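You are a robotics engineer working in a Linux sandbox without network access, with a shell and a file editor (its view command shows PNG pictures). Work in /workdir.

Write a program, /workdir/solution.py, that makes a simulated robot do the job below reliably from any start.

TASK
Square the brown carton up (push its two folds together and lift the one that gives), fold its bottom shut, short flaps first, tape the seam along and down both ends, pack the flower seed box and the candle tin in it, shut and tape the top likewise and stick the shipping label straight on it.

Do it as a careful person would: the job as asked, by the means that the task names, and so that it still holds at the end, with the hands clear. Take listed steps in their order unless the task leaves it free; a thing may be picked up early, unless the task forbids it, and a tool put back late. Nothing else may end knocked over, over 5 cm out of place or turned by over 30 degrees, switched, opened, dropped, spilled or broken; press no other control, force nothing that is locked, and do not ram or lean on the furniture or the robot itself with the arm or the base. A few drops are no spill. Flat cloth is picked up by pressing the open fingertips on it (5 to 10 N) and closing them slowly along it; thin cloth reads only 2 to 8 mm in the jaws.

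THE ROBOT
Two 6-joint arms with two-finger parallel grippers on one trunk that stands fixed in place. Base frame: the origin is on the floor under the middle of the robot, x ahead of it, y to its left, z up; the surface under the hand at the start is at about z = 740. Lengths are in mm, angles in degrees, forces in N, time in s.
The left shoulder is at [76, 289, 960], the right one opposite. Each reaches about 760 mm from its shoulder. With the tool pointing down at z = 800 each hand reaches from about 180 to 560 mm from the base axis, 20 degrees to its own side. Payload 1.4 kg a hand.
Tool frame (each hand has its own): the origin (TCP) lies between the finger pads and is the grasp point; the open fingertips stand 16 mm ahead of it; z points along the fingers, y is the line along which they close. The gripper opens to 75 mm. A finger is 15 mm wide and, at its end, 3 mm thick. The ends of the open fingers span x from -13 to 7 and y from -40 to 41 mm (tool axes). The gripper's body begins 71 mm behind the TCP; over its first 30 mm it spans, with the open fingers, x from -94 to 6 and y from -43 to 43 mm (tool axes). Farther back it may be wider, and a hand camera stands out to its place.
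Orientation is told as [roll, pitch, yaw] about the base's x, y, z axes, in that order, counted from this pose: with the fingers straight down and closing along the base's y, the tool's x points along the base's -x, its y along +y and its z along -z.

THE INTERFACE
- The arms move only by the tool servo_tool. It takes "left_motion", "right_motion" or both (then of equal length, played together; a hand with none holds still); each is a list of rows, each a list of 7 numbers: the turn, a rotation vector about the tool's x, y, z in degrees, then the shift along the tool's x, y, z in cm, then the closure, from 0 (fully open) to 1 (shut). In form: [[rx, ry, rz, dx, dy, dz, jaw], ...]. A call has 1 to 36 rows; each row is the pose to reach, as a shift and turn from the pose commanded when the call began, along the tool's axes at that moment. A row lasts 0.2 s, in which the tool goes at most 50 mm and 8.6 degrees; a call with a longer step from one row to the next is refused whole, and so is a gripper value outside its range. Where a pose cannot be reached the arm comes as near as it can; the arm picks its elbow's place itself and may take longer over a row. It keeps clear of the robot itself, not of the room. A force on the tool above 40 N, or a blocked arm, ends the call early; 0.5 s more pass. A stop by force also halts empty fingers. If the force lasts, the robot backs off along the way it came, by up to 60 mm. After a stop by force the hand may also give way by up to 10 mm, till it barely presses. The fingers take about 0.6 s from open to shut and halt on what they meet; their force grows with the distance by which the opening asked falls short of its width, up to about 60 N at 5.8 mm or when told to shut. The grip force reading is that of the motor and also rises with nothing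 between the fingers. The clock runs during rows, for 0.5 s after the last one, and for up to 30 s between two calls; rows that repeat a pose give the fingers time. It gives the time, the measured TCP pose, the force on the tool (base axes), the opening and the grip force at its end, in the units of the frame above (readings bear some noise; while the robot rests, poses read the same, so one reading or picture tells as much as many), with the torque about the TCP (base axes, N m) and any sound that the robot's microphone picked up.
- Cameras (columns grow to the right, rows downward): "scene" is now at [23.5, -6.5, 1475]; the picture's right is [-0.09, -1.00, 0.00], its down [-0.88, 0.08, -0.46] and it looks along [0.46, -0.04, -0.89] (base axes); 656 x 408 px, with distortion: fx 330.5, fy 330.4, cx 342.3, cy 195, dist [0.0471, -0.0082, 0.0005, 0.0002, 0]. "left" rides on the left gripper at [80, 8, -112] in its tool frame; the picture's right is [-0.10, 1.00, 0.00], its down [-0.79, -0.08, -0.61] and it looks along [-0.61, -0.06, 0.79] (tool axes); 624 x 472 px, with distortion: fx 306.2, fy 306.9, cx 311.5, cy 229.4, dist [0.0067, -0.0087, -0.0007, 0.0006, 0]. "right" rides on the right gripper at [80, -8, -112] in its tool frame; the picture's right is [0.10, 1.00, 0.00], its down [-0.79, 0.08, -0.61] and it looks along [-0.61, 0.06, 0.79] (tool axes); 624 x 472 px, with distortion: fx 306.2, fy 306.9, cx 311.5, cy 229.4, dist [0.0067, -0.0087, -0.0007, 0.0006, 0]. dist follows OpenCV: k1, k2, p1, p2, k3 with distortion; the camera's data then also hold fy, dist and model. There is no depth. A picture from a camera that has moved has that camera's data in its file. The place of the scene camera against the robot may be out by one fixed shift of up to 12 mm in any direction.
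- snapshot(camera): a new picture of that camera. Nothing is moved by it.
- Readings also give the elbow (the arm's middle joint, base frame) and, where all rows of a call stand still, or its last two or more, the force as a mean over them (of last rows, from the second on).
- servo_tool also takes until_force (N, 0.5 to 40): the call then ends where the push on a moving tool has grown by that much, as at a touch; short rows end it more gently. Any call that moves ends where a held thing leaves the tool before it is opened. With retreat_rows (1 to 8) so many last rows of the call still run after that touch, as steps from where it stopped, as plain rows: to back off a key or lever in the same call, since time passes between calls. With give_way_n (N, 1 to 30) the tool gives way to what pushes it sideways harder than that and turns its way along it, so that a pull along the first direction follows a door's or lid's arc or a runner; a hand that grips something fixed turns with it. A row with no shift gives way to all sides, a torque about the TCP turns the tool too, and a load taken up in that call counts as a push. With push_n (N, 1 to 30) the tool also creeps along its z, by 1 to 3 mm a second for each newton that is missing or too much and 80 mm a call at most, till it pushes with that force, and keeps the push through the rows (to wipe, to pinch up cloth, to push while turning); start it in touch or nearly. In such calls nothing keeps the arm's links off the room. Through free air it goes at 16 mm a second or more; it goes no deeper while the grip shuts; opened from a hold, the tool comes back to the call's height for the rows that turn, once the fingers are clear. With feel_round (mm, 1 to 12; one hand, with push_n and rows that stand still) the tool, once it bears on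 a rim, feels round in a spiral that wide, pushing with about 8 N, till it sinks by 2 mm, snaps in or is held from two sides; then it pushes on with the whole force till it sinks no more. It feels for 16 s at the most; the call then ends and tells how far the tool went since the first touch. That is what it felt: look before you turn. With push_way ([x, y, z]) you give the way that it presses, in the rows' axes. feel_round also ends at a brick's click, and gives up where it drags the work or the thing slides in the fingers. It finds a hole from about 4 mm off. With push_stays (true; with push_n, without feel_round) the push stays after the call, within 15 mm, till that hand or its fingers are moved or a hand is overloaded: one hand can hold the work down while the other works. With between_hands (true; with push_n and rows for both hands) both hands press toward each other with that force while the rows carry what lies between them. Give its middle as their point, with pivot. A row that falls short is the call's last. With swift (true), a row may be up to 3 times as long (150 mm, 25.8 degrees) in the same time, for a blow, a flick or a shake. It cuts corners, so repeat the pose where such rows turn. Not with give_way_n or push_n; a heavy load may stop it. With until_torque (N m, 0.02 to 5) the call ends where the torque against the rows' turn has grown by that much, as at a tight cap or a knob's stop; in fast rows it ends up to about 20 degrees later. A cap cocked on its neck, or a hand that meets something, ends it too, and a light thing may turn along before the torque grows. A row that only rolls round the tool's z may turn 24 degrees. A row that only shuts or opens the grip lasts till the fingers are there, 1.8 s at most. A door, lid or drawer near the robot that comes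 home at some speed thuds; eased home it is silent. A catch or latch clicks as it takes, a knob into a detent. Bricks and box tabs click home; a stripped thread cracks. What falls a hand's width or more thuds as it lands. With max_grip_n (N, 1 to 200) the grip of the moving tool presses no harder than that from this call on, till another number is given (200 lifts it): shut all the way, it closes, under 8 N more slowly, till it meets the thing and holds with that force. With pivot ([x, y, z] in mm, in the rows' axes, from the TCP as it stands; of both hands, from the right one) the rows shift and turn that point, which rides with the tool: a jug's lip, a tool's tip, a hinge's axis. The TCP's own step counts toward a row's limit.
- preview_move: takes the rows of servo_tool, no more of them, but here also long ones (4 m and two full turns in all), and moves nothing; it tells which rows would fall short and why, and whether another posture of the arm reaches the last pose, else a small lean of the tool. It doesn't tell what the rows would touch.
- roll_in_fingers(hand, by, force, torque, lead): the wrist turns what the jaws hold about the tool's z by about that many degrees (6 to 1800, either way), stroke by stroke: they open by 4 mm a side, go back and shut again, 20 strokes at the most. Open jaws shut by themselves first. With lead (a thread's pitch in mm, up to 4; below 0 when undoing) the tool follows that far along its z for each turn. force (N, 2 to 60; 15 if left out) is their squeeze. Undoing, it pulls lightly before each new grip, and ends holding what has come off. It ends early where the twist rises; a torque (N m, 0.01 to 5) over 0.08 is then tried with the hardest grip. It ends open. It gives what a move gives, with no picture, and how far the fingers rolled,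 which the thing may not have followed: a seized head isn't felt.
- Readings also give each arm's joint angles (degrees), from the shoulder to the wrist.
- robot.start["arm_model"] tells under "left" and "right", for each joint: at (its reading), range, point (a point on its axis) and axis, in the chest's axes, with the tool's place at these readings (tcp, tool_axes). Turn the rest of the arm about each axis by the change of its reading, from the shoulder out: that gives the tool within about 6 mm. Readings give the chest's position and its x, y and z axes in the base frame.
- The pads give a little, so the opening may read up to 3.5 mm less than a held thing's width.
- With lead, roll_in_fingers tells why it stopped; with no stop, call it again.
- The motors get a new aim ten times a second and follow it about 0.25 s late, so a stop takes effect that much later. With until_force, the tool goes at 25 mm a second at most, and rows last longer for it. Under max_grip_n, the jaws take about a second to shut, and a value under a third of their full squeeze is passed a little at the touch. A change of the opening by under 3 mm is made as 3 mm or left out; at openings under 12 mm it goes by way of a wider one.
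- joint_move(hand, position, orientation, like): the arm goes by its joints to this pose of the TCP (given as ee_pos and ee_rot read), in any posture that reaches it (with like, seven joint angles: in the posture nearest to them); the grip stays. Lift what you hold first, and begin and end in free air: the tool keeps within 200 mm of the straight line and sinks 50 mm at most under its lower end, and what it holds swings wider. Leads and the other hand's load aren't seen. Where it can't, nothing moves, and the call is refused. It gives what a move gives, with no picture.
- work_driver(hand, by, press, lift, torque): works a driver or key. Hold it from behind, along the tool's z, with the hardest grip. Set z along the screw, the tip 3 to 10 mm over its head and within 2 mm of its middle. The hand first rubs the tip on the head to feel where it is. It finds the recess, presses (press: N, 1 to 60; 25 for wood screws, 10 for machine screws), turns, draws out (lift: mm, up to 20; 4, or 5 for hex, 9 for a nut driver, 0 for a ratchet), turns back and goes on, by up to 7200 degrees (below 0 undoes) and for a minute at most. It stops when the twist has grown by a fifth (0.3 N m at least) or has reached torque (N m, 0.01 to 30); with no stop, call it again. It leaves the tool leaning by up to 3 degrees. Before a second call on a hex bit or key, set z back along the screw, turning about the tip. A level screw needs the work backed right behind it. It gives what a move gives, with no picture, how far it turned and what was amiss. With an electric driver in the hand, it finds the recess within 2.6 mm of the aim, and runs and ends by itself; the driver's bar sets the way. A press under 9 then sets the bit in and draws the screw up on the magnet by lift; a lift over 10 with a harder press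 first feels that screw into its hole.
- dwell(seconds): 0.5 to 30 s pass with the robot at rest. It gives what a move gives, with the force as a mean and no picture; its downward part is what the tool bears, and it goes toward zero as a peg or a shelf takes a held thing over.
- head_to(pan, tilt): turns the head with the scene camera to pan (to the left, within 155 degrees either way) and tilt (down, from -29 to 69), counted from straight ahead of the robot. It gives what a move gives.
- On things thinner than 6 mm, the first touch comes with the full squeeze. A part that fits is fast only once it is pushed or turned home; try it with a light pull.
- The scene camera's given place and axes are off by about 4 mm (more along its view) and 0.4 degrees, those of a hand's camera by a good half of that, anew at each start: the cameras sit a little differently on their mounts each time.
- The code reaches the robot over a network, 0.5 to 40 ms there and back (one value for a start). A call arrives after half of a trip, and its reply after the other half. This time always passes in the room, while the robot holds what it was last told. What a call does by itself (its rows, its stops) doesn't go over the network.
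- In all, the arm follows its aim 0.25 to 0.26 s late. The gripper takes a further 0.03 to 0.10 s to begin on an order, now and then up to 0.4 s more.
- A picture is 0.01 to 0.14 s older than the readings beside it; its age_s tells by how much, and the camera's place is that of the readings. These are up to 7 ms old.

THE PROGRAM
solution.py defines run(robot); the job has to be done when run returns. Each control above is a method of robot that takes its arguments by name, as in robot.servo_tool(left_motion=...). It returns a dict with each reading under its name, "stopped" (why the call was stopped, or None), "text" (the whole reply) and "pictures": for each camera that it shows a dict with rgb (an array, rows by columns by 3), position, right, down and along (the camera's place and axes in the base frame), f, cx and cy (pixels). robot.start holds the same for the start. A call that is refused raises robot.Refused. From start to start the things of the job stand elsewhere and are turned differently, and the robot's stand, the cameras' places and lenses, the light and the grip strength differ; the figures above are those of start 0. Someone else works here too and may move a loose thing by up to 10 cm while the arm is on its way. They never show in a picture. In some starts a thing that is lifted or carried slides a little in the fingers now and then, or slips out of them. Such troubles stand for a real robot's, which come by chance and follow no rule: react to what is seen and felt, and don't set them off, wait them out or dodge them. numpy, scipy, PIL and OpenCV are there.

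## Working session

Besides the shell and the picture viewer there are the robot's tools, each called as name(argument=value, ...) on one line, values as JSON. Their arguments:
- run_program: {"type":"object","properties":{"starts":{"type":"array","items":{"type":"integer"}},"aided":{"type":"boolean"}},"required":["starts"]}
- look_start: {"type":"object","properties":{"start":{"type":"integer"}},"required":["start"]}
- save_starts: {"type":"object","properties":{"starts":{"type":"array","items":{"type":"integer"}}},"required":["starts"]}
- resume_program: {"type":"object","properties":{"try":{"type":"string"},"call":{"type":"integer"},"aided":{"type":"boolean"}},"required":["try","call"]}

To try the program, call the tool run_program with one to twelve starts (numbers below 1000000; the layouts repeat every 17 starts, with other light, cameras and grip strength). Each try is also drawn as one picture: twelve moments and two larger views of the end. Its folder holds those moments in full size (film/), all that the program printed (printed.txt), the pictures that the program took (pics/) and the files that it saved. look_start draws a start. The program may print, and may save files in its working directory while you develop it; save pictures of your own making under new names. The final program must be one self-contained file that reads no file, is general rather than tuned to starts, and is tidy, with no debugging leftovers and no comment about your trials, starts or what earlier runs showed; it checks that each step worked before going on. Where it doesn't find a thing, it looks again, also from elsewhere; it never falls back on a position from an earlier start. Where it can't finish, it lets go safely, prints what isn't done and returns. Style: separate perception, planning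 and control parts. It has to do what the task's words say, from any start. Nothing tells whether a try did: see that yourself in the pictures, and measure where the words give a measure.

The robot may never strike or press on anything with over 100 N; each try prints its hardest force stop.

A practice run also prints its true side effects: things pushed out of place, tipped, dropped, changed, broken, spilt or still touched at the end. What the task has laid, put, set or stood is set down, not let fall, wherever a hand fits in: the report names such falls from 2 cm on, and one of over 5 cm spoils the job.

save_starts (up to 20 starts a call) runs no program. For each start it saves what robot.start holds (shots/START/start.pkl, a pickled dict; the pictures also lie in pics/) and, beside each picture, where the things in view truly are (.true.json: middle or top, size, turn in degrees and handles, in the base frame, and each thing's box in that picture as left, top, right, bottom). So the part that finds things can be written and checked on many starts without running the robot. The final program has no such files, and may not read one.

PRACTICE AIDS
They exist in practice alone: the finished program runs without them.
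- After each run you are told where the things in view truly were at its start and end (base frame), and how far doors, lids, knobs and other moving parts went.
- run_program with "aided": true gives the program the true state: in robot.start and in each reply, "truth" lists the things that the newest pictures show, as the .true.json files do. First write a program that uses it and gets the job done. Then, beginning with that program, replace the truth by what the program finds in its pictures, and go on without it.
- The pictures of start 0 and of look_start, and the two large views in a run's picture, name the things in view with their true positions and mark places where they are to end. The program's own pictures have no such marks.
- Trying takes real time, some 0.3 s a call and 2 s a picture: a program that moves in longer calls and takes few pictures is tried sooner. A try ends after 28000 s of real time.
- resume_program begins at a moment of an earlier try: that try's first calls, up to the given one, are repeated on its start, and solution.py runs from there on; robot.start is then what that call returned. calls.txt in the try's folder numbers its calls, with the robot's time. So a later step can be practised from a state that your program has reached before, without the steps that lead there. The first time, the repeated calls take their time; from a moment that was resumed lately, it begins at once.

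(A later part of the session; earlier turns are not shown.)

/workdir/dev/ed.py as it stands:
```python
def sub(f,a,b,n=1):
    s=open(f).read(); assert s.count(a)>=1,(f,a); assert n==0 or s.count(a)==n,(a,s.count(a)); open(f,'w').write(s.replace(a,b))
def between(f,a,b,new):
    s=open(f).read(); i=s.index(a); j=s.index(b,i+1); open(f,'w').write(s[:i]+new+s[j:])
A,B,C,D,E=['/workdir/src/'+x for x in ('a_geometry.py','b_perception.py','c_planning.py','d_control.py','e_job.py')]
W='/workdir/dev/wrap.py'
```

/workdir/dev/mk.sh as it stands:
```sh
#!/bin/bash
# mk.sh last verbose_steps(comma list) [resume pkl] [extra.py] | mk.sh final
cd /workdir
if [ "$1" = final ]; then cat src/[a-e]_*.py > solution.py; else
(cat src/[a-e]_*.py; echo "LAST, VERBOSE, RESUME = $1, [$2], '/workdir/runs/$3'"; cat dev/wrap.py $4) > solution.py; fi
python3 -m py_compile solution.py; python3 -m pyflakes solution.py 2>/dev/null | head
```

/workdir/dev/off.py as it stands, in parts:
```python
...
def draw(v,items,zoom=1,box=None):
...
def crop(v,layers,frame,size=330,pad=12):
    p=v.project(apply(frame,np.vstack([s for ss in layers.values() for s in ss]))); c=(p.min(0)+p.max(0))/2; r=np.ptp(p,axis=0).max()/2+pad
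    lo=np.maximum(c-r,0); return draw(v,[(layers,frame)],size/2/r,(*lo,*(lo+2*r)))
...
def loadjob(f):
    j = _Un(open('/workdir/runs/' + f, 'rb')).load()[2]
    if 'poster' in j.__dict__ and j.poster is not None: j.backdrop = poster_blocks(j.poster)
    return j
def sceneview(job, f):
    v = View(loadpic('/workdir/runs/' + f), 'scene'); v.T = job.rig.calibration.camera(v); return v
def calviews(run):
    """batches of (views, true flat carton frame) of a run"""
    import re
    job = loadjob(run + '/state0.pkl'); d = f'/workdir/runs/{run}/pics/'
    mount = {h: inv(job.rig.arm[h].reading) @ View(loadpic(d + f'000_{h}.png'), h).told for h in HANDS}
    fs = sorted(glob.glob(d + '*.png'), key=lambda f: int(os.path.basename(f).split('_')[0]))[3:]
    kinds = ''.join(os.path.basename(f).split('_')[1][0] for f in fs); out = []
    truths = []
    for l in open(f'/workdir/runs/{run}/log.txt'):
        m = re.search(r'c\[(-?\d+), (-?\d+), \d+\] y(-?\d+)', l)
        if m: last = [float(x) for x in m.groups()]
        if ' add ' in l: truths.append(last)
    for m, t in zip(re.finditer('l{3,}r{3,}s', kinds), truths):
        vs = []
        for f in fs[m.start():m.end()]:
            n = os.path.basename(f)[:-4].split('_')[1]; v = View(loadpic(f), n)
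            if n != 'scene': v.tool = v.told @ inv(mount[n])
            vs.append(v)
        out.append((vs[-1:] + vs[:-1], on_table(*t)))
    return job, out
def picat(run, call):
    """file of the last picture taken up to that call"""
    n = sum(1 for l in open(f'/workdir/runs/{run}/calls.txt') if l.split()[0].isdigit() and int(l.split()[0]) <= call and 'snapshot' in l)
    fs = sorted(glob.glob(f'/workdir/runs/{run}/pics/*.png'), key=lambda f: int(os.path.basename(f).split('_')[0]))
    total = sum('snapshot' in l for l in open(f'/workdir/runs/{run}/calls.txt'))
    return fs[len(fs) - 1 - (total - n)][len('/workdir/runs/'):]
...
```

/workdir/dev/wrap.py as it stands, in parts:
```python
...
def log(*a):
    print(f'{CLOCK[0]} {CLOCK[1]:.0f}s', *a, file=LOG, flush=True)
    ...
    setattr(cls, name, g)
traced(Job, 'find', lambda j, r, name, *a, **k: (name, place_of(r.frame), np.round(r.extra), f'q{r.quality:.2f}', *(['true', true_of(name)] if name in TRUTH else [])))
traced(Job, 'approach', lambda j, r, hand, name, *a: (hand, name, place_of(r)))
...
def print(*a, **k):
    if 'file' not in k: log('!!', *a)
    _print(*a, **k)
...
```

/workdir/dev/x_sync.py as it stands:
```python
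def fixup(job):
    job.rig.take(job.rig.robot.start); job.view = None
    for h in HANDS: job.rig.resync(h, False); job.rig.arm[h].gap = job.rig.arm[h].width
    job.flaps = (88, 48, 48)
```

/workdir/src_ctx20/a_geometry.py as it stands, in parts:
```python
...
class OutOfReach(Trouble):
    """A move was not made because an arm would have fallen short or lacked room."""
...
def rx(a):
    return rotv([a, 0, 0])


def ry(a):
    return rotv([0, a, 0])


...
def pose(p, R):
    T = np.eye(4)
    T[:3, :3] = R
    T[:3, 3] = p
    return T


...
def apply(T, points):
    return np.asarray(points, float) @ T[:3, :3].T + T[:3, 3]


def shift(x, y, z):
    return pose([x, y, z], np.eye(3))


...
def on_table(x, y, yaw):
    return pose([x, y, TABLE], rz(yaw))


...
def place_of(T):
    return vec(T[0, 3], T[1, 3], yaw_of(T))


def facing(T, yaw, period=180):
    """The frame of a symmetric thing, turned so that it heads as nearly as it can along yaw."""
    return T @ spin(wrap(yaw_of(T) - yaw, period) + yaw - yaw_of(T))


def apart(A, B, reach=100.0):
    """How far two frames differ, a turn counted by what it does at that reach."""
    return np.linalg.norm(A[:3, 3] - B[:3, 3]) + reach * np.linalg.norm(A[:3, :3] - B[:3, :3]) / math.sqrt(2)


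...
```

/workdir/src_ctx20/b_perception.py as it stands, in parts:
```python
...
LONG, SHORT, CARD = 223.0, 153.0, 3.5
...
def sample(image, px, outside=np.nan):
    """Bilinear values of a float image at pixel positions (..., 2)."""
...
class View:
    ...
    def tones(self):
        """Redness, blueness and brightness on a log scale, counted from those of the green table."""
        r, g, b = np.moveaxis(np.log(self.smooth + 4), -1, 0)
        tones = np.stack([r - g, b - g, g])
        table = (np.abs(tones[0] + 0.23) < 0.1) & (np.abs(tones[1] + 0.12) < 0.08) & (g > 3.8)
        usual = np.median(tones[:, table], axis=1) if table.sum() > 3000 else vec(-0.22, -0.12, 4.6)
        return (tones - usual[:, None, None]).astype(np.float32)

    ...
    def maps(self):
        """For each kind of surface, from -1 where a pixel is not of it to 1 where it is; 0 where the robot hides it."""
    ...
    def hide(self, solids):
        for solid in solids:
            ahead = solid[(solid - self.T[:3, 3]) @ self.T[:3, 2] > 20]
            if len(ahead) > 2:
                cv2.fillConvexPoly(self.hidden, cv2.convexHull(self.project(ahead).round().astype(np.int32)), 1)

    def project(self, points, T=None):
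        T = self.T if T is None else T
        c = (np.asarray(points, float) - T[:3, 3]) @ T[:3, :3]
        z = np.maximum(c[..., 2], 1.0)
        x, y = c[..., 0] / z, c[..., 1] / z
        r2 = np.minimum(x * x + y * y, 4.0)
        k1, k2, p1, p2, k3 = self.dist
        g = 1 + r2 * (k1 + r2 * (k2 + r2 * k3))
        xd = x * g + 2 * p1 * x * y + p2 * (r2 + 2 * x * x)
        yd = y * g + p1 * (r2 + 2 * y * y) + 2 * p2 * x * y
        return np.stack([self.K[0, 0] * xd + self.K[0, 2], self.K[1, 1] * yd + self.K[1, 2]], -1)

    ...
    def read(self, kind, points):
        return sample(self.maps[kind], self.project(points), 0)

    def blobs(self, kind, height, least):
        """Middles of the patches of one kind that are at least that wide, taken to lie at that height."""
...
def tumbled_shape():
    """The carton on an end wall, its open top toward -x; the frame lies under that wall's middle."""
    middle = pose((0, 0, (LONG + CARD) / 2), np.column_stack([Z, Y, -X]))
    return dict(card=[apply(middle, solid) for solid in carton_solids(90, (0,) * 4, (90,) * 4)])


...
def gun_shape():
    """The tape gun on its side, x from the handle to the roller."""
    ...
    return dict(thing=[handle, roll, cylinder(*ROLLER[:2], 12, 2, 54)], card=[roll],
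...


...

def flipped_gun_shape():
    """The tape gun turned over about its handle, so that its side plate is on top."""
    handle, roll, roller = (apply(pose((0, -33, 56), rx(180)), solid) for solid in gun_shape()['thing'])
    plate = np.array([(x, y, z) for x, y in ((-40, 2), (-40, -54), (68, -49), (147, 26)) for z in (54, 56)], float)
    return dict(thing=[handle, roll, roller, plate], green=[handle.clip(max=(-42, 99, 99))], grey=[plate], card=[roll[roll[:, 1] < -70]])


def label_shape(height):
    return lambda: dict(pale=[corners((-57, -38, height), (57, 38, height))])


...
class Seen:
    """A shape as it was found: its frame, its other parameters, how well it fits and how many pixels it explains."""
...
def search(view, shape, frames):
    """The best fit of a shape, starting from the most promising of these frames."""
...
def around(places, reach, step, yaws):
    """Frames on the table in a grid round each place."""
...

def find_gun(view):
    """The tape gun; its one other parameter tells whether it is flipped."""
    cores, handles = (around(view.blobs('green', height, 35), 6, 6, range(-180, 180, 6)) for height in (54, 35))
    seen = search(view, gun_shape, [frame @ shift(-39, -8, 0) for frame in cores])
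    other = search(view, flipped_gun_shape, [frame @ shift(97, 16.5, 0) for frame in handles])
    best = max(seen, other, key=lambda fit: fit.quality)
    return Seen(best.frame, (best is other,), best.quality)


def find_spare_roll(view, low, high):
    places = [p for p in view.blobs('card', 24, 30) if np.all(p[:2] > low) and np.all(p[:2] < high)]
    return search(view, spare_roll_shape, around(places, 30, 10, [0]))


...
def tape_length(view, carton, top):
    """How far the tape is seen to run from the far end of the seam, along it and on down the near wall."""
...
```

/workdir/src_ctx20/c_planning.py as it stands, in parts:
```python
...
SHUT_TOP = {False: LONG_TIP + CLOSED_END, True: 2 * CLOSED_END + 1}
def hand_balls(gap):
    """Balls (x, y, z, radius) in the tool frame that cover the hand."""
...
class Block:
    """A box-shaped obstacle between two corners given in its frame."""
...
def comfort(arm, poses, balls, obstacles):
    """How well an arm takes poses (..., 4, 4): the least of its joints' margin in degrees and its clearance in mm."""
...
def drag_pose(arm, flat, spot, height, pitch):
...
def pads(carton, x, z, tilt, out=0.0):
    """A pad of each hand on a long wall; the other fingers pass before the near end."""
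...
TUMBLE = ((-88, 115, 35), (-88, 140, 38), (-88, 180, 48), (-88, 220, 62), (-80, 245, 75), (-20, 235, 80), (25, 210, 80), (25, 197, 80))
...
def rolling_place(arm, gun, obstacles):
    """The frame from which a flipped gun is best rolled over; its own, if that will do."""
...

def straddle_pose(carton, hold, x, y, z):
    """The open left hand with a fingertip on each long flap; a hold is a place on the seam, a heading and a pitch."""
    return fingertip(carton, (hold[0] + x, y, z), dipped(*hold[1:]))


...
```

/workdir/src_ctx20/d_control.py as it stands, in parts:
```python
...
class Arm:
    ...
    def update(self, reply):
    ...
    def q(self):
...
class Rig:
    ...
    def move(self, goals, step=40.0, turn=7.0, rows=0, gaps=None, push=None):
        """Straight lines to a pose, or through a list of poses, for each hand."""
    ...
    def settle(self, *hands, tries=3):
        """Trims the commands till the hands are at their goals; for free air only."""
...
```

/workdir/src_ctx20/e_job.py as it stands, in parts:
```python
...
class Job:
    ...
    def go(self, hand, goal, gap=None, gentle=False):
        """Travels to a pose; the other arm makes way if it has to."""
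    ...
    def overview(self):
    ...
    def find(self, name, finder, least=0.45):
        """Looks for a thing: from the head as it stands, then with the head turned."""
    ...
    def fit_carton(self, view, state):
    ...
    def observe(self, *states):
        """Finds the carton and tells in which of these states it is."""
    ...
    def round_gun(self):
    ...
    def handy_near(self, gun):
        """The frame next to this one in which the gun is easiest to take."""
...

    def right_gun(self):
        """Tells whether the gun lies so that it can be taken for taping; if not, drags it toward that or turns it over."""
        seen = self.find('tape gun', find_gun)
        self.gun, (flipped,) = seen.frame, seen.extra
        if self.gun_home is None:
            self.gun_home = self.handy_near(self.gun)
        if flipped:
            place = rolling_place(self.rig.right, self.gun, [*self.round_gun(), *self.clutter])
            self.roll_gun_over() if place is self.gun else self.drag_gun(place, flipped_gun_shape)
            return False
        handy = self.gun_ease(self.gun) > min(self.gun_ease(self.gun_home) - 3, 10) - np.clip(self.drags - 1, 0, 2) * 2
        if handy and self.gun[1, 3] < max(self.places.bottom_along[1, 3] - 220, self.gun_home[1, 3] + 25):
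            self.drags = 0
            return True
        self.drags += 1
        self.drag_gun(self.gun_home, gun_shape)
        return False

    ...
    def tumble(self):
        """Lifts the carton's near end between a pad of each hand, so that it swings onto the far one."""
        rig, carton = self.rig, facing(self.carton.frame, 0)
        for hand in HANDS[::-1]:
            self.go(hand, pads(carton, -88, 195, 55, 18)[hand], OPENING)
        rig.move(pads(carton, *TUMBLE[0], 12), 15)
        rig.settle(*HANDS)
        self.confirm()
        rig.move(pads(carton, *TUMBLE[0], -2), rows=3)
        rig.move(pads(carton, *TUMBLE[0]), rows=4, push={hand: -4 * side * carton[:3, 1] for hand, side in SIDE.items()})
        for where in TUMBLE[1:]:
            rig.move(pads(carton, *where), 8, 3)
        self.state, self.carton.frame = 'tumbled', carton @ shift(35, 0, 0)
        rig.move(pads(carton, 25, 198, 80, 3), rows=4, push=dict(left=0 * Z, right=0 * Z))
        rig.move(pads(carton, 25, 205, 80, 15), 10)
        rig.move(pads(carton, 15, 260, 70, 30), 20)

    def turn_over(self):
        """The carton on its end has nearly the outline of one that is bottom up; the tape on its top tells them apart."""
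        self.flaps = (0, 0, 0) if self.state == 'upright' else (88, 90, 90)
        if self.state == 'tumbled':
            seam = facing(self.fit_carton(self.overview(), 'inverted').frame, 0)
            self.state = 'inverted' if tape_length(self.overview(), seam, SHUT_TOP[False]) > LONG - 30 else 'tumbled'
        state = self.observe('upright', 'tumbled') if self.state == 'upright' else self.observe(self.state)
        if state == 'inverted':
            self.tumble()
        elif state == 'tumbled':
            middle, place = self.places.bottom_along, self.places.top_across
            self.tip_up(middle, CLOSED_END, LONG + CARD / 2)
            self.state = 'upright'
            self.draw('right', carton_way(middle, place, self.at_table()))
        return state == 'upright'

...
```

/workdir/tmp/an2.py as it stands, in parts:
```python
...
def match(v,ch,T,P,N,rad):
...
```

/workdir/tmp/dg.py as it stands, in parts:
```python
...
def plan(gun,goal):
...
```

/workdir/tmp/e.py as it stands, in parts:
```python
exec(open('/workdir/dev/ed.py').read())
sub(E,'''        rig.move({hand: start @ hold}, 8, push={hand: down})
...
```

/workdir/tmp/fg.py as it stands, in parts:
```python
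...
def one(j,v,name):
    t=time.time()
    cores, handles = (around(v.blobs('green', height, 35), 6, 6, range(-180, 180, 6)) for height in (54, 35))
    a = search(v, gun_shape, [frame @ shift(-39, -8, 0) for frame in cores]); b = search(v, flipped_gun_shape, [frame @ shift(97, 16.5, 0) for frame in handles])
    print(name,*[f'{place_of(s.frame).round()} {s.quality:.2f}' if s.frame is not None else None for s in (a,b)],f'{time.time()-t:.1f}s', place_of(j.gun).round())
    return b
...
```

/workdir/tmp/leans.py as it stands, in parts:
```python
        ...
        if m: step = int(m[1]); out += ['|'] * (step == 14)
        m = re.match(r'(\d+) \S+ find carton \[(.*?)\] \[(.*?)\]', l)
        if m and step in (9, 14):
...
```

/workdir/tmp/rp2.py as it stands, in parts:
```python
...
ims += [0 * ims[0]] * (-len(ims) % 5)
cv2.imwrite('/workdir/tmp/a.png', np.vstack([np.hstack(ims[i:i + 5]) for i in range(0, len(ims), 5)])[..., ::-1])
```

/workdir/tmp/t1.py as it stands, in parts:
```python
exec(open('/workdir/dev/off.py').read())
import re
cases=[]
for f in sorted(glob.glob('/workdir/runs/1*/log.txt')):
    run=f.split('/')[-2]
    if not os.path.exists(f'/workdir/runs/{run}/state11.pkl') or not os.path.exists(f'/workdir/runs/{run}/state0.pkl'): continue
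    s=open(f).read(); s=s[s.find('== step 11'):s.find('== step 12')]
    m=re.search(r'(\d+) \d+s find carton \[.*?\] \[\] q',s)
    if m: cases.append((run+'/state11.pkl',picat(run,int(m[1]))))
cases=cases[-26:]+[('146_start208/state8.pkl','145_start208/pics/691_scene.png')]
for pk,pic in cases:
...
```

```bash
cd /workdir && sed -n '/^def tape_length/,/^class /p' src/b_perception.py | head -30; cat > tmp/t2.py <<'EOF'
exec(open('/workdir/dev/off.py').read())
import re
cases=[]
for f in sorted(glob.glob('/workdir/runs/1*/log.txt')):
    run=f.split('/')[-2]
    if not os.path.exists(f'/workdir/runs/{run}/state11.pkl') or not os.path.exists(f'/workdir/runs/{run}/state0.pkl'): continue
    s=open(f).read(); s=s[s.find('== step 11'):s.find('== step 12')]
    m=re.search(r'(\d+) \d+s find carton \[(.*?)\] \[\] q',s)
    u=re.search(r'(\d+) \d+s find carton \[(.*?)\] \[.*\] q.*\n.*observe upright',s)
    if m and u: cases.append((run+'/state11.pkl',picat(run,int(m[1])),on_table(*map(float,m[2].split())),picat(run,int(u[1])),on_table(*map(float,u[2].split()))))
cases+=[('146_start208/state8.pkl',None,None,'145_start208/pics/691_scene.png',on_table(351,-102,38))]
def cue(v,frame):
    pts=np.array(list(product(range(-110,41,6),range(-60,61,6),(LONG+CARD,))),float)
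    l=sample(v.tones[2],v.project(apply(frame,pts)))
    return np.percentile(l,[10,50,90])
ims=[]
for pk,pic,fr,pic2,fr2 in cases:
    job=loadjob(pk); v2=sceneview(job,pic2); b=cue(v2,pose(fr2[:3,3],np.eye(3)))
    if pic: v=sceneview(job,pic); a=cue(v,fr)
    print(pic2[:12],*[f'{x:.2f}' for x in a],'|',*[f'{x:.2f}' for x in b], '| spread %.2f %.2f'%(a[2]-a[0],b[2]-b[0]),flush=True)
    if len(ims)<6 and pic: ims+= [cv2.resize(crop(v,tumbled_shape(),fr),(300,300)),cv2.resize(crop(v2,tumbled_shape(),pose(fr2[:3,3],np.eye(3))),(300,300))]
cv2.imwrite('/workdir/tmp/a.png',np.hstack(ims)[...,::-1])
EOF
timeout 560 python3 tmp/t2.py | tail -45
```

```text
def tape_length(view, carton, top):
    """How far the tape is seen to run from the far end of the seam, along it and on down the near wall."""
    red, blue, _ = view.tones
    way = np.arange(8.0, LONG + 70, 4)
    middle = np.c_[np.maximum(LONG / 2 - way, -LONG / 2 - 2), 0 * way, top - np.maximum(way - LONG, 0)]
    on, off = (sample(0.35 * red - 0.94 * blue, view.project(apply(carton, middle[:, None] + np.outer(ys, Y))))
               for ys in ((-10, -6, 6, 10), (-52, -44, 44, 52)))
    bare = ndimage.binary_opening(~(np.median(on, 1) > np.median(off, 1) + 0.06), np.ones(4))
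    return way[np.argmax(np.r_[bare[:-1], True])] - 2


class TableMap:
114_start115 -0.03 0.09 0.12 | -0.74 -0.43 -0.26 | spread 0.15 0.48
114_start118 -0.01 0.12 0.14 | -0.73 -0.37 -0.25 | spread 0.15 0.48
114_start119 -0.01 0.12 0.15 | -0.67 -0.41 -0.23 | spread 0.16 0.44
114_start120 -0.02 0.11 0.14 | -0.80 -0.49 -0.33 | spread 0.16 0.47
114_start122 -0.03 0.09 0.12 | -0.73 -0.45 -0.26 | spread 0.15 0.47
114_start124 -0.03 0.11 0.13 | -0.75 -0.51 -0.34 | spread 0.16 0.41
114_start127 0.02 0.15 0.18 | -0.65 -0.40 -0.23 | spread 0.16 0.42
114_start133 -0.02 0.11 0.13 | -0.77 -0.50 -0.34 | spread 0.15 0.43
117_start123 -0.01 0.12 0.15 | -0.73 -0.43 -0.27 | spread 0.16 0.46
117_start129 0.01 0.13 0.16 | -0.68 -0.39 -0.25 | spread 0.15 0.44
117_start132 -0.04 0.09 0.12 | -0.72 -0.39 -0.27 | spread 0.15 0.45
117_start135 -0.02 0.10 0.13 | -0.76 -0.38 -0.26 | spread 0.16 0.50
117_start139 -0.03 0.10 0.13 | -0.69 -0.44 -0.27 | spread 0.16 0.42
117_start152 -0.01 0.11 0.14 | -0.71 -0.35 -0.25 | spread 0.15 0.46
120_start158 -0.03 0.10 0.13 | -0.80 -0.51 -0.36 | spread 0.16 0.44
127_start158 -0.03 0.10 0.12 | -0.76 -0.52 -0.37 | spread 0.16 0.40
127_start159 0.01 0.12 0.15 | -0.74 -0.44 -0.28 | spread 0.14 0.46
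127_start160 -0.03 0.10 0.13 | -0.84 -0.49 -0.32 | spread 0.15 0.52
127_start162 -0.03 0.10 0.12 | -0.82 -0.50 -0.37 | spread 0.15 0.45
127_start167 -0.02 0.10 0.13 | -0.79 -0.50 -0.34 | spread 0.15 0.44
129_start164 -0.05 0.08 0.11 | -0.75 -0.49 -0.31 | spread 0.15 0.45
129_start165 -0.02 0.12 0.14 | -0.70 -0.42 -0.27 | spread 0.16 0.43
129_start166 -0.04 0.09 0.11 | -0.75 -0.41 -0.28 | spread 0.15 0.47
129_start168 -0.04 0.10 0.12 | -0.67 -0.43 -0.28 | spread 0.15 0.39
129_start171 -0.01 0.12 0.15 | -0.80 -0.51 -0.35 | spread 0.16 0.45
129_start172 -0.07 0.07 0.09 | -0.80 -0.51 -0.31 | spread 0.16 0.49
129_start173 -0.04 0.09 0.11 | -0.73 -0.46 -0.27 | spread 0.15 0.46
129_start174 0.00 0.13 0.15 | -0.71 -0.42 -0.24 | spread 0.15 0.47
134_start175 -0.03 0.09 0.11 | -0.72 -0.48 -0.33 | spread 0.15 0.39
134_start176 -0.02 0.10 0.13 | -0.73 -0.43 -0.26 | spread 0.16 0.47
134_start177 -0.03 0.11 0.14 | -0.75 -0.46 -0.29 | spread 0.16 0.45
134_start178 -0.03 0.11 0.13 | -0.70 -0.42 -0.27 | spread 0.16 0.43
134_start179 -0.05 0.09 0.11 | -0.83 -0.53 -0.36 | spread 0.15 0.47
134_start180 0.01 0.14 0.17 | -0.67 -0.39 -0.25 | spread 0.15 0.43
134_start181 -0.03 0.10 0.13 | -0.76 -0.49 -0.31 | spread 0.16 0.45
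134_start182 -0.02 0.11 0.14 | -0.72 -0.44 -0.27 | spread 0.16 0.45
134_start183 -0.02 0.11 0.14 | -0.73 -0.39 -0.25 | spread 0.15 0.48
134_start184 -0.00 0.12 0.15 | -0.80 -0.52 -0.37 | spread 0.15 0.43
136_start175 -0.03 0.09 0.11 | -0.70 -0.47 -0.30 | spread 0.14 0.39
136_start184 -0.06 0.06 0.09 | -0.80 -0.45 -0.32 | spread 0.14 0.48
136_start185 -0.01 0.12 0.15 | -0.68 -0.41 -0.27 | spread 0.15 0.41
136_start186 -0.03 0.09 0.12 | -0.76 -0.36 -0.24 | spread 0.15 0.53
136_start187 0.01 0.14 0.17 | -0.63 -0.38 -0.22 | spread 0.15 0.42
136_start201 -0.03 0.11 0.13 | -0.78 -0.50 -0.34 | spread 0.15 0.44
145_start208 -0.03 0.11 0.13 | -0.78 -0.49 -0.21 | spread 0.15 0.57
```

View /workdir/tmp/a.png

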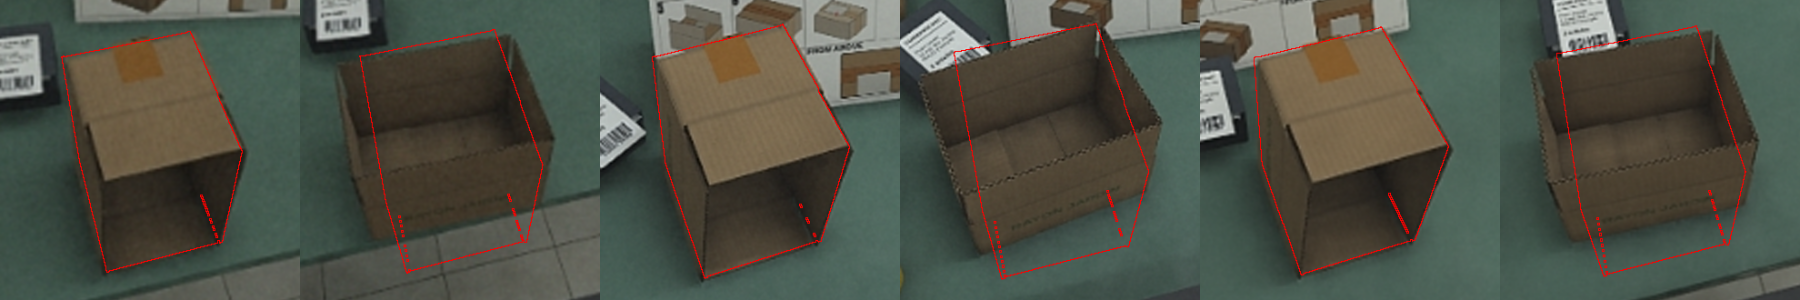

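```bash
cd /workdir && cat > tmp/e1.py <<'EOF'
exec(open('/workdir/dev/ed.py').read())
sub(B,'''class TableMap:''','''def open_above(view, carton):
    """Tells whether the carton shows its shaded inside where, if it stood on its end, its upper wall would be."""
    wall = np.array(list(product(range(-110, 41, 6), range(-60, 61, 6), (LONG + CARD,))), float)
    return np.nanmedian(sample(view.tones[2], view.project(apply(carton, wall)))) < -0.15


class TableMap:''')
between(E,'''    def turn_over(self):''','''        if state == 'inverted':
            self.tumble()''','''    def way_up(self):
        """Bottom up, on its end or upright, the carton has nearly the same outline; its inside and its tape tell them apart."""
        view = self.overview()
        if open_above(view, self.fit_carton(view, 'tumbled').frame):
            return 'upright'
        seam = facing(self.fit_carton(view, 'inverted').frame, 0)
        return 'inverted' if tape_length(view, seam, SHUT_TOP[False]) > LONG - 30 else 'tumbled'

    def stands(self, state):
        self.state, self.flaps = state, (0, 0, 0) if state == 'upright' else (88, 90, 90)

    def turn_over(self):
        self.stands(self.state if self.state == 'inverted' else self.way_up())
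        state = self.observe(self.state)
''')
sub(E,'''            self.state = 'upright'
            self.draw(''','''            self.stands('upright')
            self.draw(''')
sub(E,'''        for where in TUMBLE[1:]:
            rig.move(pads(carton, *where), 8, 3)
        self.state, self.carton.frame = 'tumbled', carton @ shift(35, 0, 0)
''','''        self.state, self.carton.frame = 'tumbled', carton @ shift(35, 0, 0)
        for where in TUMBLE[1:]:
            rig.move(pads(carton, *where), 8, 3)
''')
between(B,'def flipped_gun_shape','def label_shape','''def turned_gun(R, roll_at):
    """Handle, roll, roller and side plate of the tape gun, turned about the middle of its roll, which then is at that place."""
    plate = np.array([(x, y, z) for x, y in ((-40, -35), (-40, 21), (68, 16), (147, -59)) for z in (0, 2)], float)
    return [apply(pose(roll_at, R) @ shift(-39, -8, -28), solid) for solid in (*gun_shape()['thing'], plate)]


def flipped_gun_shape():
    """The tape gun turned over about its handle, so that its side plate is on top."""
    handle, roll, roller, plate = turned_gun(rx(180), (39, -41, 28))
    return dict(thing=[handle, roll, roller, plate], green=[handle.clip(max=(-42, 99, 99))], grey=[plate], card=[roll[roll[:, 1] < -70]])


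def gun_on_roll_shape():
    """The tape gun standing on its roll and the end of its handle, its side plate to the right."""
    handle, roll, roller, plate = turned_gun(ry(-20.6) @ rx(-90), (31, -16.5, 54.5))
    return dict(thing=[handle, roll, roller, plate], green=[handle], card=[roll, roller])


def gun_on_roller_shape():
    """The tape gun standing on its roller and the end of its handle, its side plate to the left."""
    handle, roll, roller, plate = turned_gun(ry(-7) @ rx(90), (31, -16.5, 58))
    return dict(thing=[handle, roll, roller, plate], green=[handle], card=[roll])


''')
between(B,'def find_gun','def find_spare_roll','''def find_gun(view):
    """The tape gun; its one other parameter is the shape that it shows, as it may have fallen any way up."""
    cores, handles = (around(view.blobs('green', height, 35), 6, 6, range(-180, 180, 6)) for height in (54, 35))
    fits = {gun_shape: search(view, gun_shape, [frame @ shift(-39, -8, 0) for frame in cores])}
    if fits[gun_shape].quality < 0.66:
        frames = [frame @ shift(97, 16.5, 0) for frame in handles]
        fits.update({shape: search(view, shape, frames) for shape in (flipped_gun_shape, gun_on_roll_shape, gun_on_roller_shape)})
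    shape = max(fits, key=lambda shape: fits[shape].quality)
    return Seen(fits[shape].frame, (shape,), fits[shape].quality)


''')
sub(W,"place_of(r.frame), np.round(r.extra), f'q","place_of(r.frame), r.extra[0].__name__ if name == 'tape gun' else np.round(r.extra), f'q")
EOF
python3 tmp/e1.py; grep -l "find tape gun.*\[1\.\]" runs/1*/log.txt; cat > tmp/t3.py <<'EOF'
exec(open('/workdir/dev/off.py').read())
job=loadjob('146_start207/state8.pkl'); ims=[]
for n in (610,654,658,660,662,683,687,689,703):
    v=sceneview(job,f'145_start207/pics/{n}_scene.png')
    cores, handles = (around(v.blobs('green', height, 35), 6, 6, range(-180, 180, 6)) for height in (54, 35))
    fits = {gun_shape: search(v, gun_shape, [frame @ shift(-39, -8, 0) for frame in cores])}
    frames = [frame @ shift(97, 16.5, 0) for frame in handles]
    fits.update({shape: search(v, shape, frames) for shape in (flipped_gun_shape, gun_on_roll_shape, gun_on_roller_shape)})
    print(n,len(handles)//540,*[f'{s.__name__[:13]} {place_of(f.frame).round()} {f.quality:.2f}' for s,f in fits.items() if f.frame is not None])
    s=gun_on_roll_shape
    ims.append(cv2.resize(crop(v,s(),fits[s].frame),(300,300)))
cv2.imwrite('/workdir/tmp/a.png',np.hstack(ims[1:7])[...,::-1])
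EOF
python3 tmp/t3.py
```

```text
runs/132_start164/log.txt
runs/141_start175/log.txt
runs/142_start175/log.txt
runs/143_start163/log.txt
runs/144_start174/log.txt
610 3 gun_shape [ 494. -630.    4.] 0.75 flipped_gun_s [312. 415. 134.] 0.26 gun_on_roll_s [ 487. -594.   25.] 0.61 gun_on_roller [ 482. -598.   29.] 0.55
654 2 gun_shape [ 317. -177.  -25.] 0.22 flipped_gun_s [329. 461. 112.] 0.23 gun_on_roll_s [ 351. -195.   84.] 0.25 gun_on_roller [ 598. -366.  -41.] 0.41
658 1 gun_shape [372. 265.  69.] 0.40 flipped_gun_s [285. 404. 146.] 0.24 gun_on_roll_s [345. 265.  85.] 0.29 gun_on_roller [348. 265.  86.] 0.29
660 2 gun_shape [ 438. -241.  128.] 0.32 flipped_gun_s [ 482. -223.  110.] 0.32 gun_on_roll_s [ 407. -224.  131.] 0.33 gun_on_roller [ 599. -364.  -40.] 0.49
662 2 gun_shape [ 319. -188.  -24.] 0.23 flipped_gun_s [ 479. -221.  113.] 0.28 gun_on_roll_s [ 380. -148. -110.] 0.30 gun_on_roller [ 636. -397.  -41.] 0.46
683 2 gun_shape [374. 268.  70.] 0.37 flipped_gun_s [313. 414. 133.] 0.26 gun_on_roll_s [ 588. -361.  -39.] 0.61 gun_on_roller [ 594. -363.  -39.] 0.52
687 2 gun_shape [372. 264.  69.] 0.40 flipped_gun_s [281. 406. 146.] 0.24 gun_on_roll_s [ 587. -365.  -40.] 0.57 gun_on_roller [ 594. -369.  -41.] 0.47
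689 2 gun_shape [341. 325. -37.] 0.45 flipped_gun_s [339. 280.  92.] 0.34 gun_on_roll_s [ 590. -359.  -39.] 0.63 gun_on_roller [ 595. -361.  -39.] 0.59
703 2 gun_shape [374. 268.  70.] 0.38 flipped_gun_s [315. 418. 131.] 0.26 gun_on_roll_s [ 587. -361.  -39.] 0.63 gun_on_roller [ 596. -365.  -40.] 0.54
```

View /workdir/tmp/a.png

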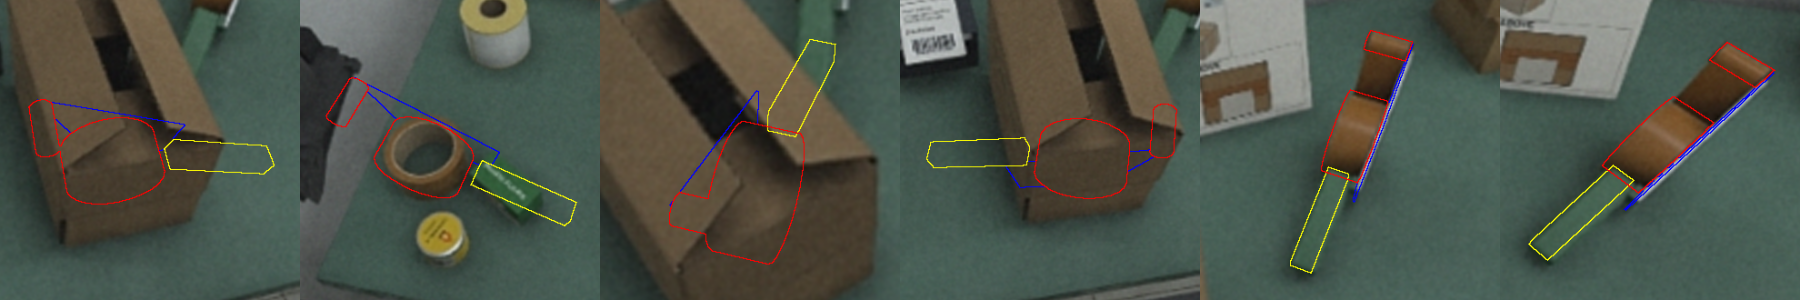

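```bash
cd /workdir && head -22 src/a_geometry.py; for f in dipped fingertip drag_pose best_of comfort hand_balls dab_poses gun_blocks poster_blocks; do sed -n "/^def $f(/,/^\$/p" src/[ac]_*.py; done; sed -n '/^class Folding/,/^def /p' src/c_planning.py
```

```text
"""Makes up a flat carton, packs it, tapes it shut and labels it, with two arms.

The parts: geometry, perception, planning, control, and the job itself. Lengths are in mm, angles in
degrees, forces in N. A frame or pose is a 4 x 4 matrix in the robot's base frame.
"""
import copy
import math
import re
from collections import deque
from contextlib import suppress
from functools import cached_property
from itertools import product

import cv2
import numpy as np
from scipy import ndimage
from scipy.optimize import least_squares, minimize
from scipy.spatial.transform import Rotation

# ======================================================================================== geometry

TABLE = 740.0
def dipped(heading, pitch, roll=0.0):
    """Tool axes that point along a heading and down by pitch, the camera on the lower side."""
    return rz(heading) @ ry(pitch) @ aim(X, -Z) @ rz(roll)

def fingertip(frame, point, R):
    """The pose that puts the tip of the shut fingers at a point of a frame."""
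    return frame @ pose(np.asarray(point, float) - R @ vec(1.5, 0, 15), R)

def drag_pose(arm, flat, spot, height, pitch):
    point = apply(flat, (*spot, height))
    return fingertip(BASE, point, dipped(heading_from(arm, point), pitch))

def best_of(arm, options, costs, gap, obstacles, enough=10.0):
    """Index and comfort of the best among lists of poses; a cost weighs like a degree or mm of comfort."""
    ease = comfort(arm, np.array(options), hand_balls(gap), obstacles).min(-1)
    best = int(np.argmax(np.minimum(ease, enough) + 2 * np.minimum(ease, 2) - np.asarray(costs, float)))
    return best, ease[best]

def comfort(arm, poses, balls, obstacles):
    """How well an arm takes poses (..., 4, 4): the least of its joints' margin in degrees and its clearance in mm."""
    q = arm.model.ik(poses)
    unstretched = (q[..., 2] - 15) / 3
    return np.min([arm.model.margin(q - arm.offset), unstretched, clearances(arm, q, balls, obstacles).min(-1)], 0)

def hand_balls(gap):
    """Balls (x, y, z, radius) in the tool frame that cover the hand."""
    balls = []
    for (z, back, thick), side in product(FINGER, (-1, 1)):
        balls += [(x, side * (gap + thick) / 2, z - 1, 1) for x in np.linspace(back, 6, 2 - back // 35)[1:-1]]
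        balls += [(x, side * (gap / 2 + t), z - 1, 1) for x in (back, 6) for t in (0, thick)]
    balls += [(x, y, z, 2) for x in (-92, -44, 4) for y in (-41, 0, 41) for z in (-74, -92)]
    balls += [(-44, 0, z, 33) for z in (-110, -140)]
    balls += [(x, 0, -115, 10) for x in (5, 25, 45, 65)] + [(88, y, -116, 17) for y in (-6, 6)]
    return np.array(balls, float)

def dab_poses(arm, label, obstacles):
    """A fingertip on each of the points at which the label is pressed down, and the arm's comfort there."""
    points = ((35, 0), (10, 0), (-15, 0), (-42, 22), (-42, -22), (45, -22), (45, 22))
    options = np.array([[fingertip(label, (*p, 0), dipped(-70 * SIDE[arm.name], pitch)) for p in points] for pitch in (62, 55, 48)])
    best, ease = best_of(arm, shift(0, 0, 40) @ options, (0, 1, 2), 0, obstacles)
    return options[best], ease

def gun_blocks(frame):
    return [Block(frame, (-153, -27, 0), (-25, -6, 42)), Block(frame, (70, -63, 0), (153, 0, 56)), *roll_blocks(frame @ shift(39, 8, 0))]

def poster_blocks(frame):
    """The leaning poster and the parcels at the back of the table."""
    return [Block(frame @ pose((0, 0, 0), ry(28)), (0, -220, 0), (300, 220, 320)),
            Block(BASE, (frame[0, 3] + 120, -1000, 0), (1200, 1000, TABLE + 200))]

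class Folding:
    """Two facing flaps and a finger's pad at each; the frame's y runs across their hinges.

    A hand's role is to push its flap over, to back the carton at the foot of its flap, or to hold its flap down.
    """

    def __init__(self, carton, short, upright, leans=(0, 0)):
        self.short, self.leans, self.roles = short, dict(zip(HANDS, leans)), dict.fromkeys(HANDS, 'push')
        self.frame = facing(carton @ spin(90 if short else 0), 0)
        self.half = 110.0 if short else 75.0
        self.hinge = (CLOSED_END if upright else LONG_TIP) + (SHORT_HINGE if short else LONG_HINGE)
        self.marks = (0, 20, 35, 50, 65, *((90, 115, 140, 158) if short else (88,)))

    def angle(self, hand, mark):
        """A flap that leans to begin with keeps ahead of the mark."""
        return mark + np.interp(mark, (0, self.marks[-1]), (self.leans[hand], 0))

    def touch(self, hand, mark):
        """The flap's angle, the pad's distance from the hinge, the hand's outward lean and pitch, and the jaws' opening."""
        if self.roles[hand] == 'back':
            return self.leans[hand] + 2 * min(mark, 0), 25, 12, 58, 42
        if self.roles[hand] == 'hold':
            return 89, 43, 33, 71, 10
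        angle = self.angle(hand, mark)
        lean = np.interp(angle, (0, 80, 110, 150), (12, 28, 25, 3))
        if self.short:
            return angle, np.interp(angle, (35, 75), (54, 48)), lean, 70, np.interp(angle, (90, 125), (42, 10))
        return angle, np.interp(angle, (35, 80), (58, 45)), lean, 58, np.interp(angle, (68, 105), (42, 10))

    def gap(self, hand, mark):
        return self.touch(hand, mark)[-1]

    def at(self, hand, mark):
        side, (angle, radius, lean, pitch, gap) = SIDE[hand], self.touch(hand, mark)
        s, c = sincos(angle)
        across = self.half - radius * s + 4 * c - np.interp(angle, (90, 150), (0, 3))
        return pad(self.frame, (-8, side * across, self.hinge + radius * c + 4 * s), rx(-side * lean) @ dipped(0, pitch), side * gap / 2)

    def way(self, hand, mark):
        return self.frame[:3, :3] @ rx(SIDE[hand] * self.angle(hand, mark)) @ (-SIDE[hand] * Y)

    def balanced(self, pushes):
        """Adds the push with which a hand that backs or holds keeps the carton in place."""
        against = -sum(pushes.values()) @ self.frame[:3, 1] * self.frame[:3, 1]
        helping = dict(back=0.85 * against, hold=0.75 * against - 12 * Z)
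        return {hand: pushes[hand] if hand in pushes else helping[role] for hand, role in self.roles.items()}

    def ready(self, hand):
        return shift(0, 0, 35) @ self.at(hand, -15)

    def key_poses(self, hand):
        return [self.ready(hand)] + [self.at(hand, mark) for mark in np.linspace(-12, self.marks[-1], 6)]


def flap_grips(upright, leans):
```

```bash
cd /workdir && cat > tmp/e2.py <<'EOF'
exec(open('/workdir/dev/ed.py').read())
between(B,'def turned_gun','def label_shape','''def turned_gun(R, roll_at):
    """Handle, roll, roller, side plate and loose tape of the gun, turned about the middle of its roll, which then is at that place."""
    plate = np.array([(x, y, z) for x, y in ((-40, -35), (-40, 21), (68, 16), (147, -59)) for z in (0, 2)], float)
    tape = np.array([(x + t, y, z) for x, y in ((83, 39), (150, -44)) for t in (0, 1) for z in (5, 53)], float)
    return [apply(pose(roll_at, R) @ shift(-39, -8, -28), solid) for solid in (*gun_shape()['thing'], plate, tape)]


def flipped_gun_shape():
    """The tape gun turned over about its handle, so that its side plate is on top."""
    handle, roll, roller, plate, _ = turned_gun(rx(180), (39, -41, 28))
    return dict(thing=[handle, roll, roller, plate], green=[handle.clip(max=(-42, 99, 99))], grey=[plate], card=[roll[roll[:, 1] < -70]])


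def standing_gun(R):
    handle, roll, roller, plate, tape = turned_gun(R, (31, -16.5, 56))
    return dict(thing=[handle, roll, roller, plate, tape], green=[handle], card=[roll, tape])


def gun_on_roll_shape():
    """The tape gun standing on its roll and the end of its handle, its side plate to the right."""
    return standing_gun(ry(-20.6) @ rx(-90))


def gun_on_roller_shape():
    """The tape gun standing on its roller and the end of its handle, its side plate to the left."""
    return standing_gun(ry(-7) @ rx(90))


''')
sub(B,'''    def project(self, points, T=None):''','''    def without(self, solids):
        """A copy in which these solids are blanked too."""
        view = copy.copy(self)
        view.hidden = self.hidden.copy()
        view.hide(solids)
        view.maps = {kind: image * (view.hidden == 0) for kind, image in self.maps.items()}
        return view

    def project(self, points, T=None):''')
sub(B,'''        frames = [frame @ shift(97, 16.5, 0) for frame in handles]''','''        frames = [frame @ shift(x, 16.5, 0) for frame in handles for x in (97, 72)]''')
sub(C,'''def straddle_pose(''','''def plan_topple(arms, gun, side, obstacles):
    """The hand, and the way of its fingertip, that best pushes the standing gun over from that side."""
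    standing, plans = Block(gun, (-160, -45, 0), (125, 12, 110)), []
    for hand, arm in arms.items():
        ways = np.array([[drag_pose(arm, gun, (31, side * y - 16.5), z, pitch) for y, z in ((58, 175), (55, 90), (-10, 96), (5, 175))]
                         for pitch in (55, 70, 85, 45, 35)])
        beside = comfort(arm, ways[:, 1], hand_balls(0), [standing])
        ease = np.c_[comfort(arm, ways, hand_balls(0), obstacles), beside].min(1)
        plans.append((ease.max(), hand, list(ways[ease.argmax()])))
    ease, hand, way = max(plans, key=lambda plan: plan[0])
    if ease < 0:
        raise OutOfReach('the tape gun is out of reach')
    return hand, way


def straddle_pose(''')
between(E,'''    def right_gun(self):''','''            place = rolling_place(''','''    def topple_gun(self, side):
        """Pushes the gun, which stands on edge, over onto its side plate."""
        hand, way = plan_topple(self.rig.arm, self.gun, side, self.round_gun())
        self.go(hand, way[0], 0)
        self.rig.settle(hand)
        self.rig.move({hand: way[1:]}, 6)

    def right_gun(self):
        """Tells whether the gun lies so that it can be taken for taping; if not, drags it toward that or turns it over."""
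        carton = [apply(self.carton.frame, solid) for solid in self.STATES[self.state][0](*self.carton.extra)['card']]
        seen = self.find('tape gun', lambda view: find_gun(view.without(carton)), 0.5)
        self.gun, (shape,) = seen.frame, seen.extra
        if self.gun_home is None:
            self.gun_home = self.handy_near(self.gun)
        if shape in (gun_on_roll_shape, gun_on_roller_shape):
            self.topple_gun(1 if shape is gun_on_roll_shape else -1)
            return False
        if shape is flipped_gun_shape:
''')
EOF
python3 tmp/e2.py; cat > tmp/t3.py <<'EOF'
exec(open('/workdir/dev/off.py').read())
import re
def report(tag,v):
    t=time.time()
    cores, handles = (around(v.blobs('green', height, 35), 6, 6, range(-180, 180, 6)) for height in (54, 35))
    fits = {gun_shape: search(v, gun_shape, [frame @ shift(-39, -8, 0) for frame in cores])}
    frames = [frame @ shift(x, 16.5, 0) for frame in handles for x in (97,72)]
    fits.update({shape: search(v, shape, frames) for shape in (flipped_gun_shape, gun_on_roll_shape, gun_on_roller_shape)})
    b=max(fits,key=lambda s:fits[s].quality)
    print(tag,*[f'{f.quality:.2f}' for s,f in fits.items()],b.__name__,fits[b].frame is not None and place_of(fits[b].frame).round(),f'{time.time()-t:.1f}s',flush=True)
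    return fits[b]
def blank(job,v):
    return v.without([apply(job.carton.frame, solid) for solid in job.STATES[job.state][0](*job.carton.extra)['card']])
job=loadjob('146_start207/state8.pkl'); job.state='inverted'; job.flaps=(88,48,48)
for n in (610,654,658,660,662,683,687,689,703):
    v=sceneview(job,f'145_start207/pics/{n}_scene.png')
    if n in (610,683): job.carton=job.fit_carton(v,'inverted')
    s=report(n,blank(job,v))
    if n in (654,683):
        try: h,w=plan_topple(job.rig.arm,s.frame,1,job.round_gun()); print(h,w[1][:3,2:].T.round(2), comfort(job.rig.arm[h],np.array(w),hand_balls(0),job.round_gun()))
        except Trouble as e: print(e)
for run in ('132_start164','141_start175','142_start175','143_start163','144_start174'):
    job=loadjob(sorted(glob.glob(f'/workdir/runs/{run}/state*.pkl'))[0][14:])
    for l in open(f'/workdir/runs/{run}/log.txt'):
        m=re.search(r'find carton \[(.*?)\] \[(.*?)\]',l)
        if m and len(m[2].split())==4: job.carton=Seen(on_table(*map(float,m[1].split())),list(map(float,m[2].split())),1)
        m=re.match(r'(\d+) \d+s find tape gun (.*)',l)
        if m:
            k=int(open(f'/workdir/runs/{run}/log.txt').readline().split()[0]); print('   ',l.strip()[:75]) if 0 else None
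            cs=[x.split() for x in open(f'/workdir/runs/{run}/calls.txt')]
    fs=sorted(glob.glob(f'/workdir/runs/{run}/pics/*scene.png'), key=lambda f: int(os.path.basename(f).split('_')[0]))
    print(run,len(fs),job.state)
    job.flaps=(88,70,70)
    for f in fs[:7]:
        v=sceneview(job,f[14:]); job.carton=job.fit_carton(v,job.state); report(' '+os.path.basename(f)[:4],blank(job,v))
EOF
timeout 570 python3 tmp/t3.py
```

```text
610 0.75 0.24 0.53 0.52 gun_shape [ 494. -630.    4.] 0.8s
654 -0.71 0.23 0.67 0.49 gun_on_roll_shape [ 591. -363.  -39.] 0.7s
right [[   0.6   -0.1   -0.8]
 [ 632.1 -352.7  843.1]] [12.  17.3 22.  17. ]
658 0.40 0.24 0.29 0.28 gun_shape [372. 265.  69.] 0.7s
660 -0.88 0.35 0.72 0.58 gun_on_roll_shape [ 593. -362.  -39.] 0.6s
662 0.25 0.22 0.72 0.51 gun_on_roll_shape [ 591. -364.  -39.] 0.8s
683 0.37 0.26 0.71 0.52 gun_on_roll_shape [ 588. -361.  -39.] 0.7s
right [[   0.6   -0.1   -0.8]
 [ 629.  -350.4  843.1]] [12.6 17.8 22.4 17.5]
687 0.40 0.24 0.69 0.47 gun_on_roll_shape [ 588. -366.  -40.] 0.8s
689 0.46 0.36 0.72 0.59 gun_on_roll_shape [ 591. -360.  -39.] 0.7s
703 0.38 0.26 0.73 0.54 gun_on_roll_shape [ 588. -361.  -39.] 0.8s
132_start164 15 inverted
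 526_ 0.71 0.22 0.53 0.33 gun_shape [ 571. -600.   13.] 0.7s
 527_ 0.70 0.24 0.52 0.34 gun_shape [ 571. -600.   13.] 0.7s
 563_ 0.71 0.23 0.62 0.47 gun_shape [ 540. -585.   38.] 0.7s
 586_ 0.72 0.22 0.61 0.47 gun_shape [ 540. -585.   37.] 0.7s
 613_ 0.71 0.22 0.62 0.47 gun_shape [ 539. -584.   38.] 0.7s
 644_ 0.71 0.25 0.62 0.46 gun_shape [ 539. -585.   38.] 0.7s
 684_ 0.71 0.24 0.61 0.47 gun_shape [ 540. -585.   37.] 0.7s
141_start175 16 inverted
 462_ 0.76 0.32 0.54 0.51 gun_shape [ 592. -659.    3.] 0.8s
 463_ 0.76 0.32 0.53 0.51 gun_shape [ 592. -659.    3.] 0.8s
 498_ 0.68 0.24 0.43 0.50 gun_shape [ 495. -598.  -39.] 0.8s
 516_ 0.67 0.32 0.34 0.50 gun_shape [ 495. -598.  -38.] 0.8s
 522_ 0.59 0.32 0.44 0.42 gun_shape [ 495. -598.  -39.] 0.7s
 530_ 0.56 0.24 0.28 0.45 gun_shape [ 500. -592.  -35.] 0.7s
 535_ 0.48 0.32 0.31 0.44 gun_shape [ 502. -589.  -33.] 0.7s
142_start175 10 inverted
 462_ 0.76 0.32 0.54 0.51 gun_shape [ 592. -659.    3.] 0.8s
 463_ 0.76 0.32 0.53 0.51 gun_shape [ 592. -659.    3.] 0.7s
 505_ 0.69 0.24 0.43 0.51 gun_shape [ 507. -534.  -35.] 0.8s
 543_ 0.41 0.71 0.33 0.52 flipped_gun_shape [ 532. -444.    2.] 0.7s
 574_ 0.40 0.72 0.48 0.61 flipped_gun_shape [ 523. -478.   50.] 0.7s
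 609_ 0.40 0.68 0.28 0.43 flipped_gun_shape [ 529. -515.  -22.] 0.8s
 643_ 0.62 0.32 0.40 0.47 gun_shape [ 489. -600.  -57.] 0.8s
143_start163 7 inverted
 642_ 0.20 0.68 0.19 0.21 flipped_gun_shape [ 698. -367.  -87.] 0.7s
 651_ 0.06 0.29 0.22 0.37 gun_on_roller_shape [520. 305.  49.] 0.7s
 666_ 0.19 0.72 0.37 0.31 flipped_gun_shape [ 700. -366.  -85.] 0.7s
 667_ 0.20 0.72 0.37 0.32 flipped_gun_shape [ 700. -365.  -85.] 0.7s
 668_ 0.20 0.72 0.36 0.27 flipped_gun_shape [ 700. -365.  -85.] 0.7s
 669_ 0.20 0.72 0.36 0.28 flipped_gun_shape [ 700. -365.  -85.] 0.7s
 670_ 0.19 0.71 0.36 0.27 flipped_gun_shape [ 700. -365.  -85.] 0.7s
144_start174 11 upright
 1221 0.21 0.53 0.44 0.40 flipped_gun_shape [ 731. -170.  -94.] 0.6s
 1230 0.15 0.37 0.29 0.30 flipped_gun_shape [ 710. -172. -104.] 0.6s
 1245 0.18 0.55 0.45 0.40 flipped_gun_shape [ 731. -170.  -94.] 0.6s
 1246 0.18 0.55 0.45 0.40 flipped_gun_shape [ 731. -171.  -95.] 0.6s
 1247 0.18 0.55 0.45 0.40 flipped_gun_shape [ 731. -171.  -95.] 0.6s
 1248 0.18 0.54 0.44 0.40 flipped_gun_shape [ 731. -171.  -95.] 0.6s
 1249 0.18 0.55 0.46 0.39 flipped_gun_shape [ 731. -171.  -95.] 0.6s
```

```bash
cd /workdir && cat > tmp/e3.py <<'EOF'
exec(open('/workdir/dev/ed.py').read())
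sub(E,'''        carton = [apply(self.carton.frame, solid) for solid in self.STATES[self.state][0](*self.carton.extra)['card']]
        seen = self.find('tape gun', lambda view: find_gun(view.without(carton)), 0.5)
''','''        others = [apply(self.carton.frame, solid) for solid in self.STATES[self.state][0](*self.carton.extra)['card']]
        others += [apply(item.frame, item.shape()['thing'][0]) for item in self.items if not item.packed]
        seen = self.find('tape gun', lambda view: find_gun(view.without(others)), 0.5)
''')
EOF
python3 tmp/e3.py; (cat dev/x_sync.py; echo "    job.gun_home = job.handy_near(job.gun)") > dev/x_sync2.py; dev/mk.sh 12 "" 146_start207/state8.pkl dev/x_sync2.py
```

```text
(no output)
```

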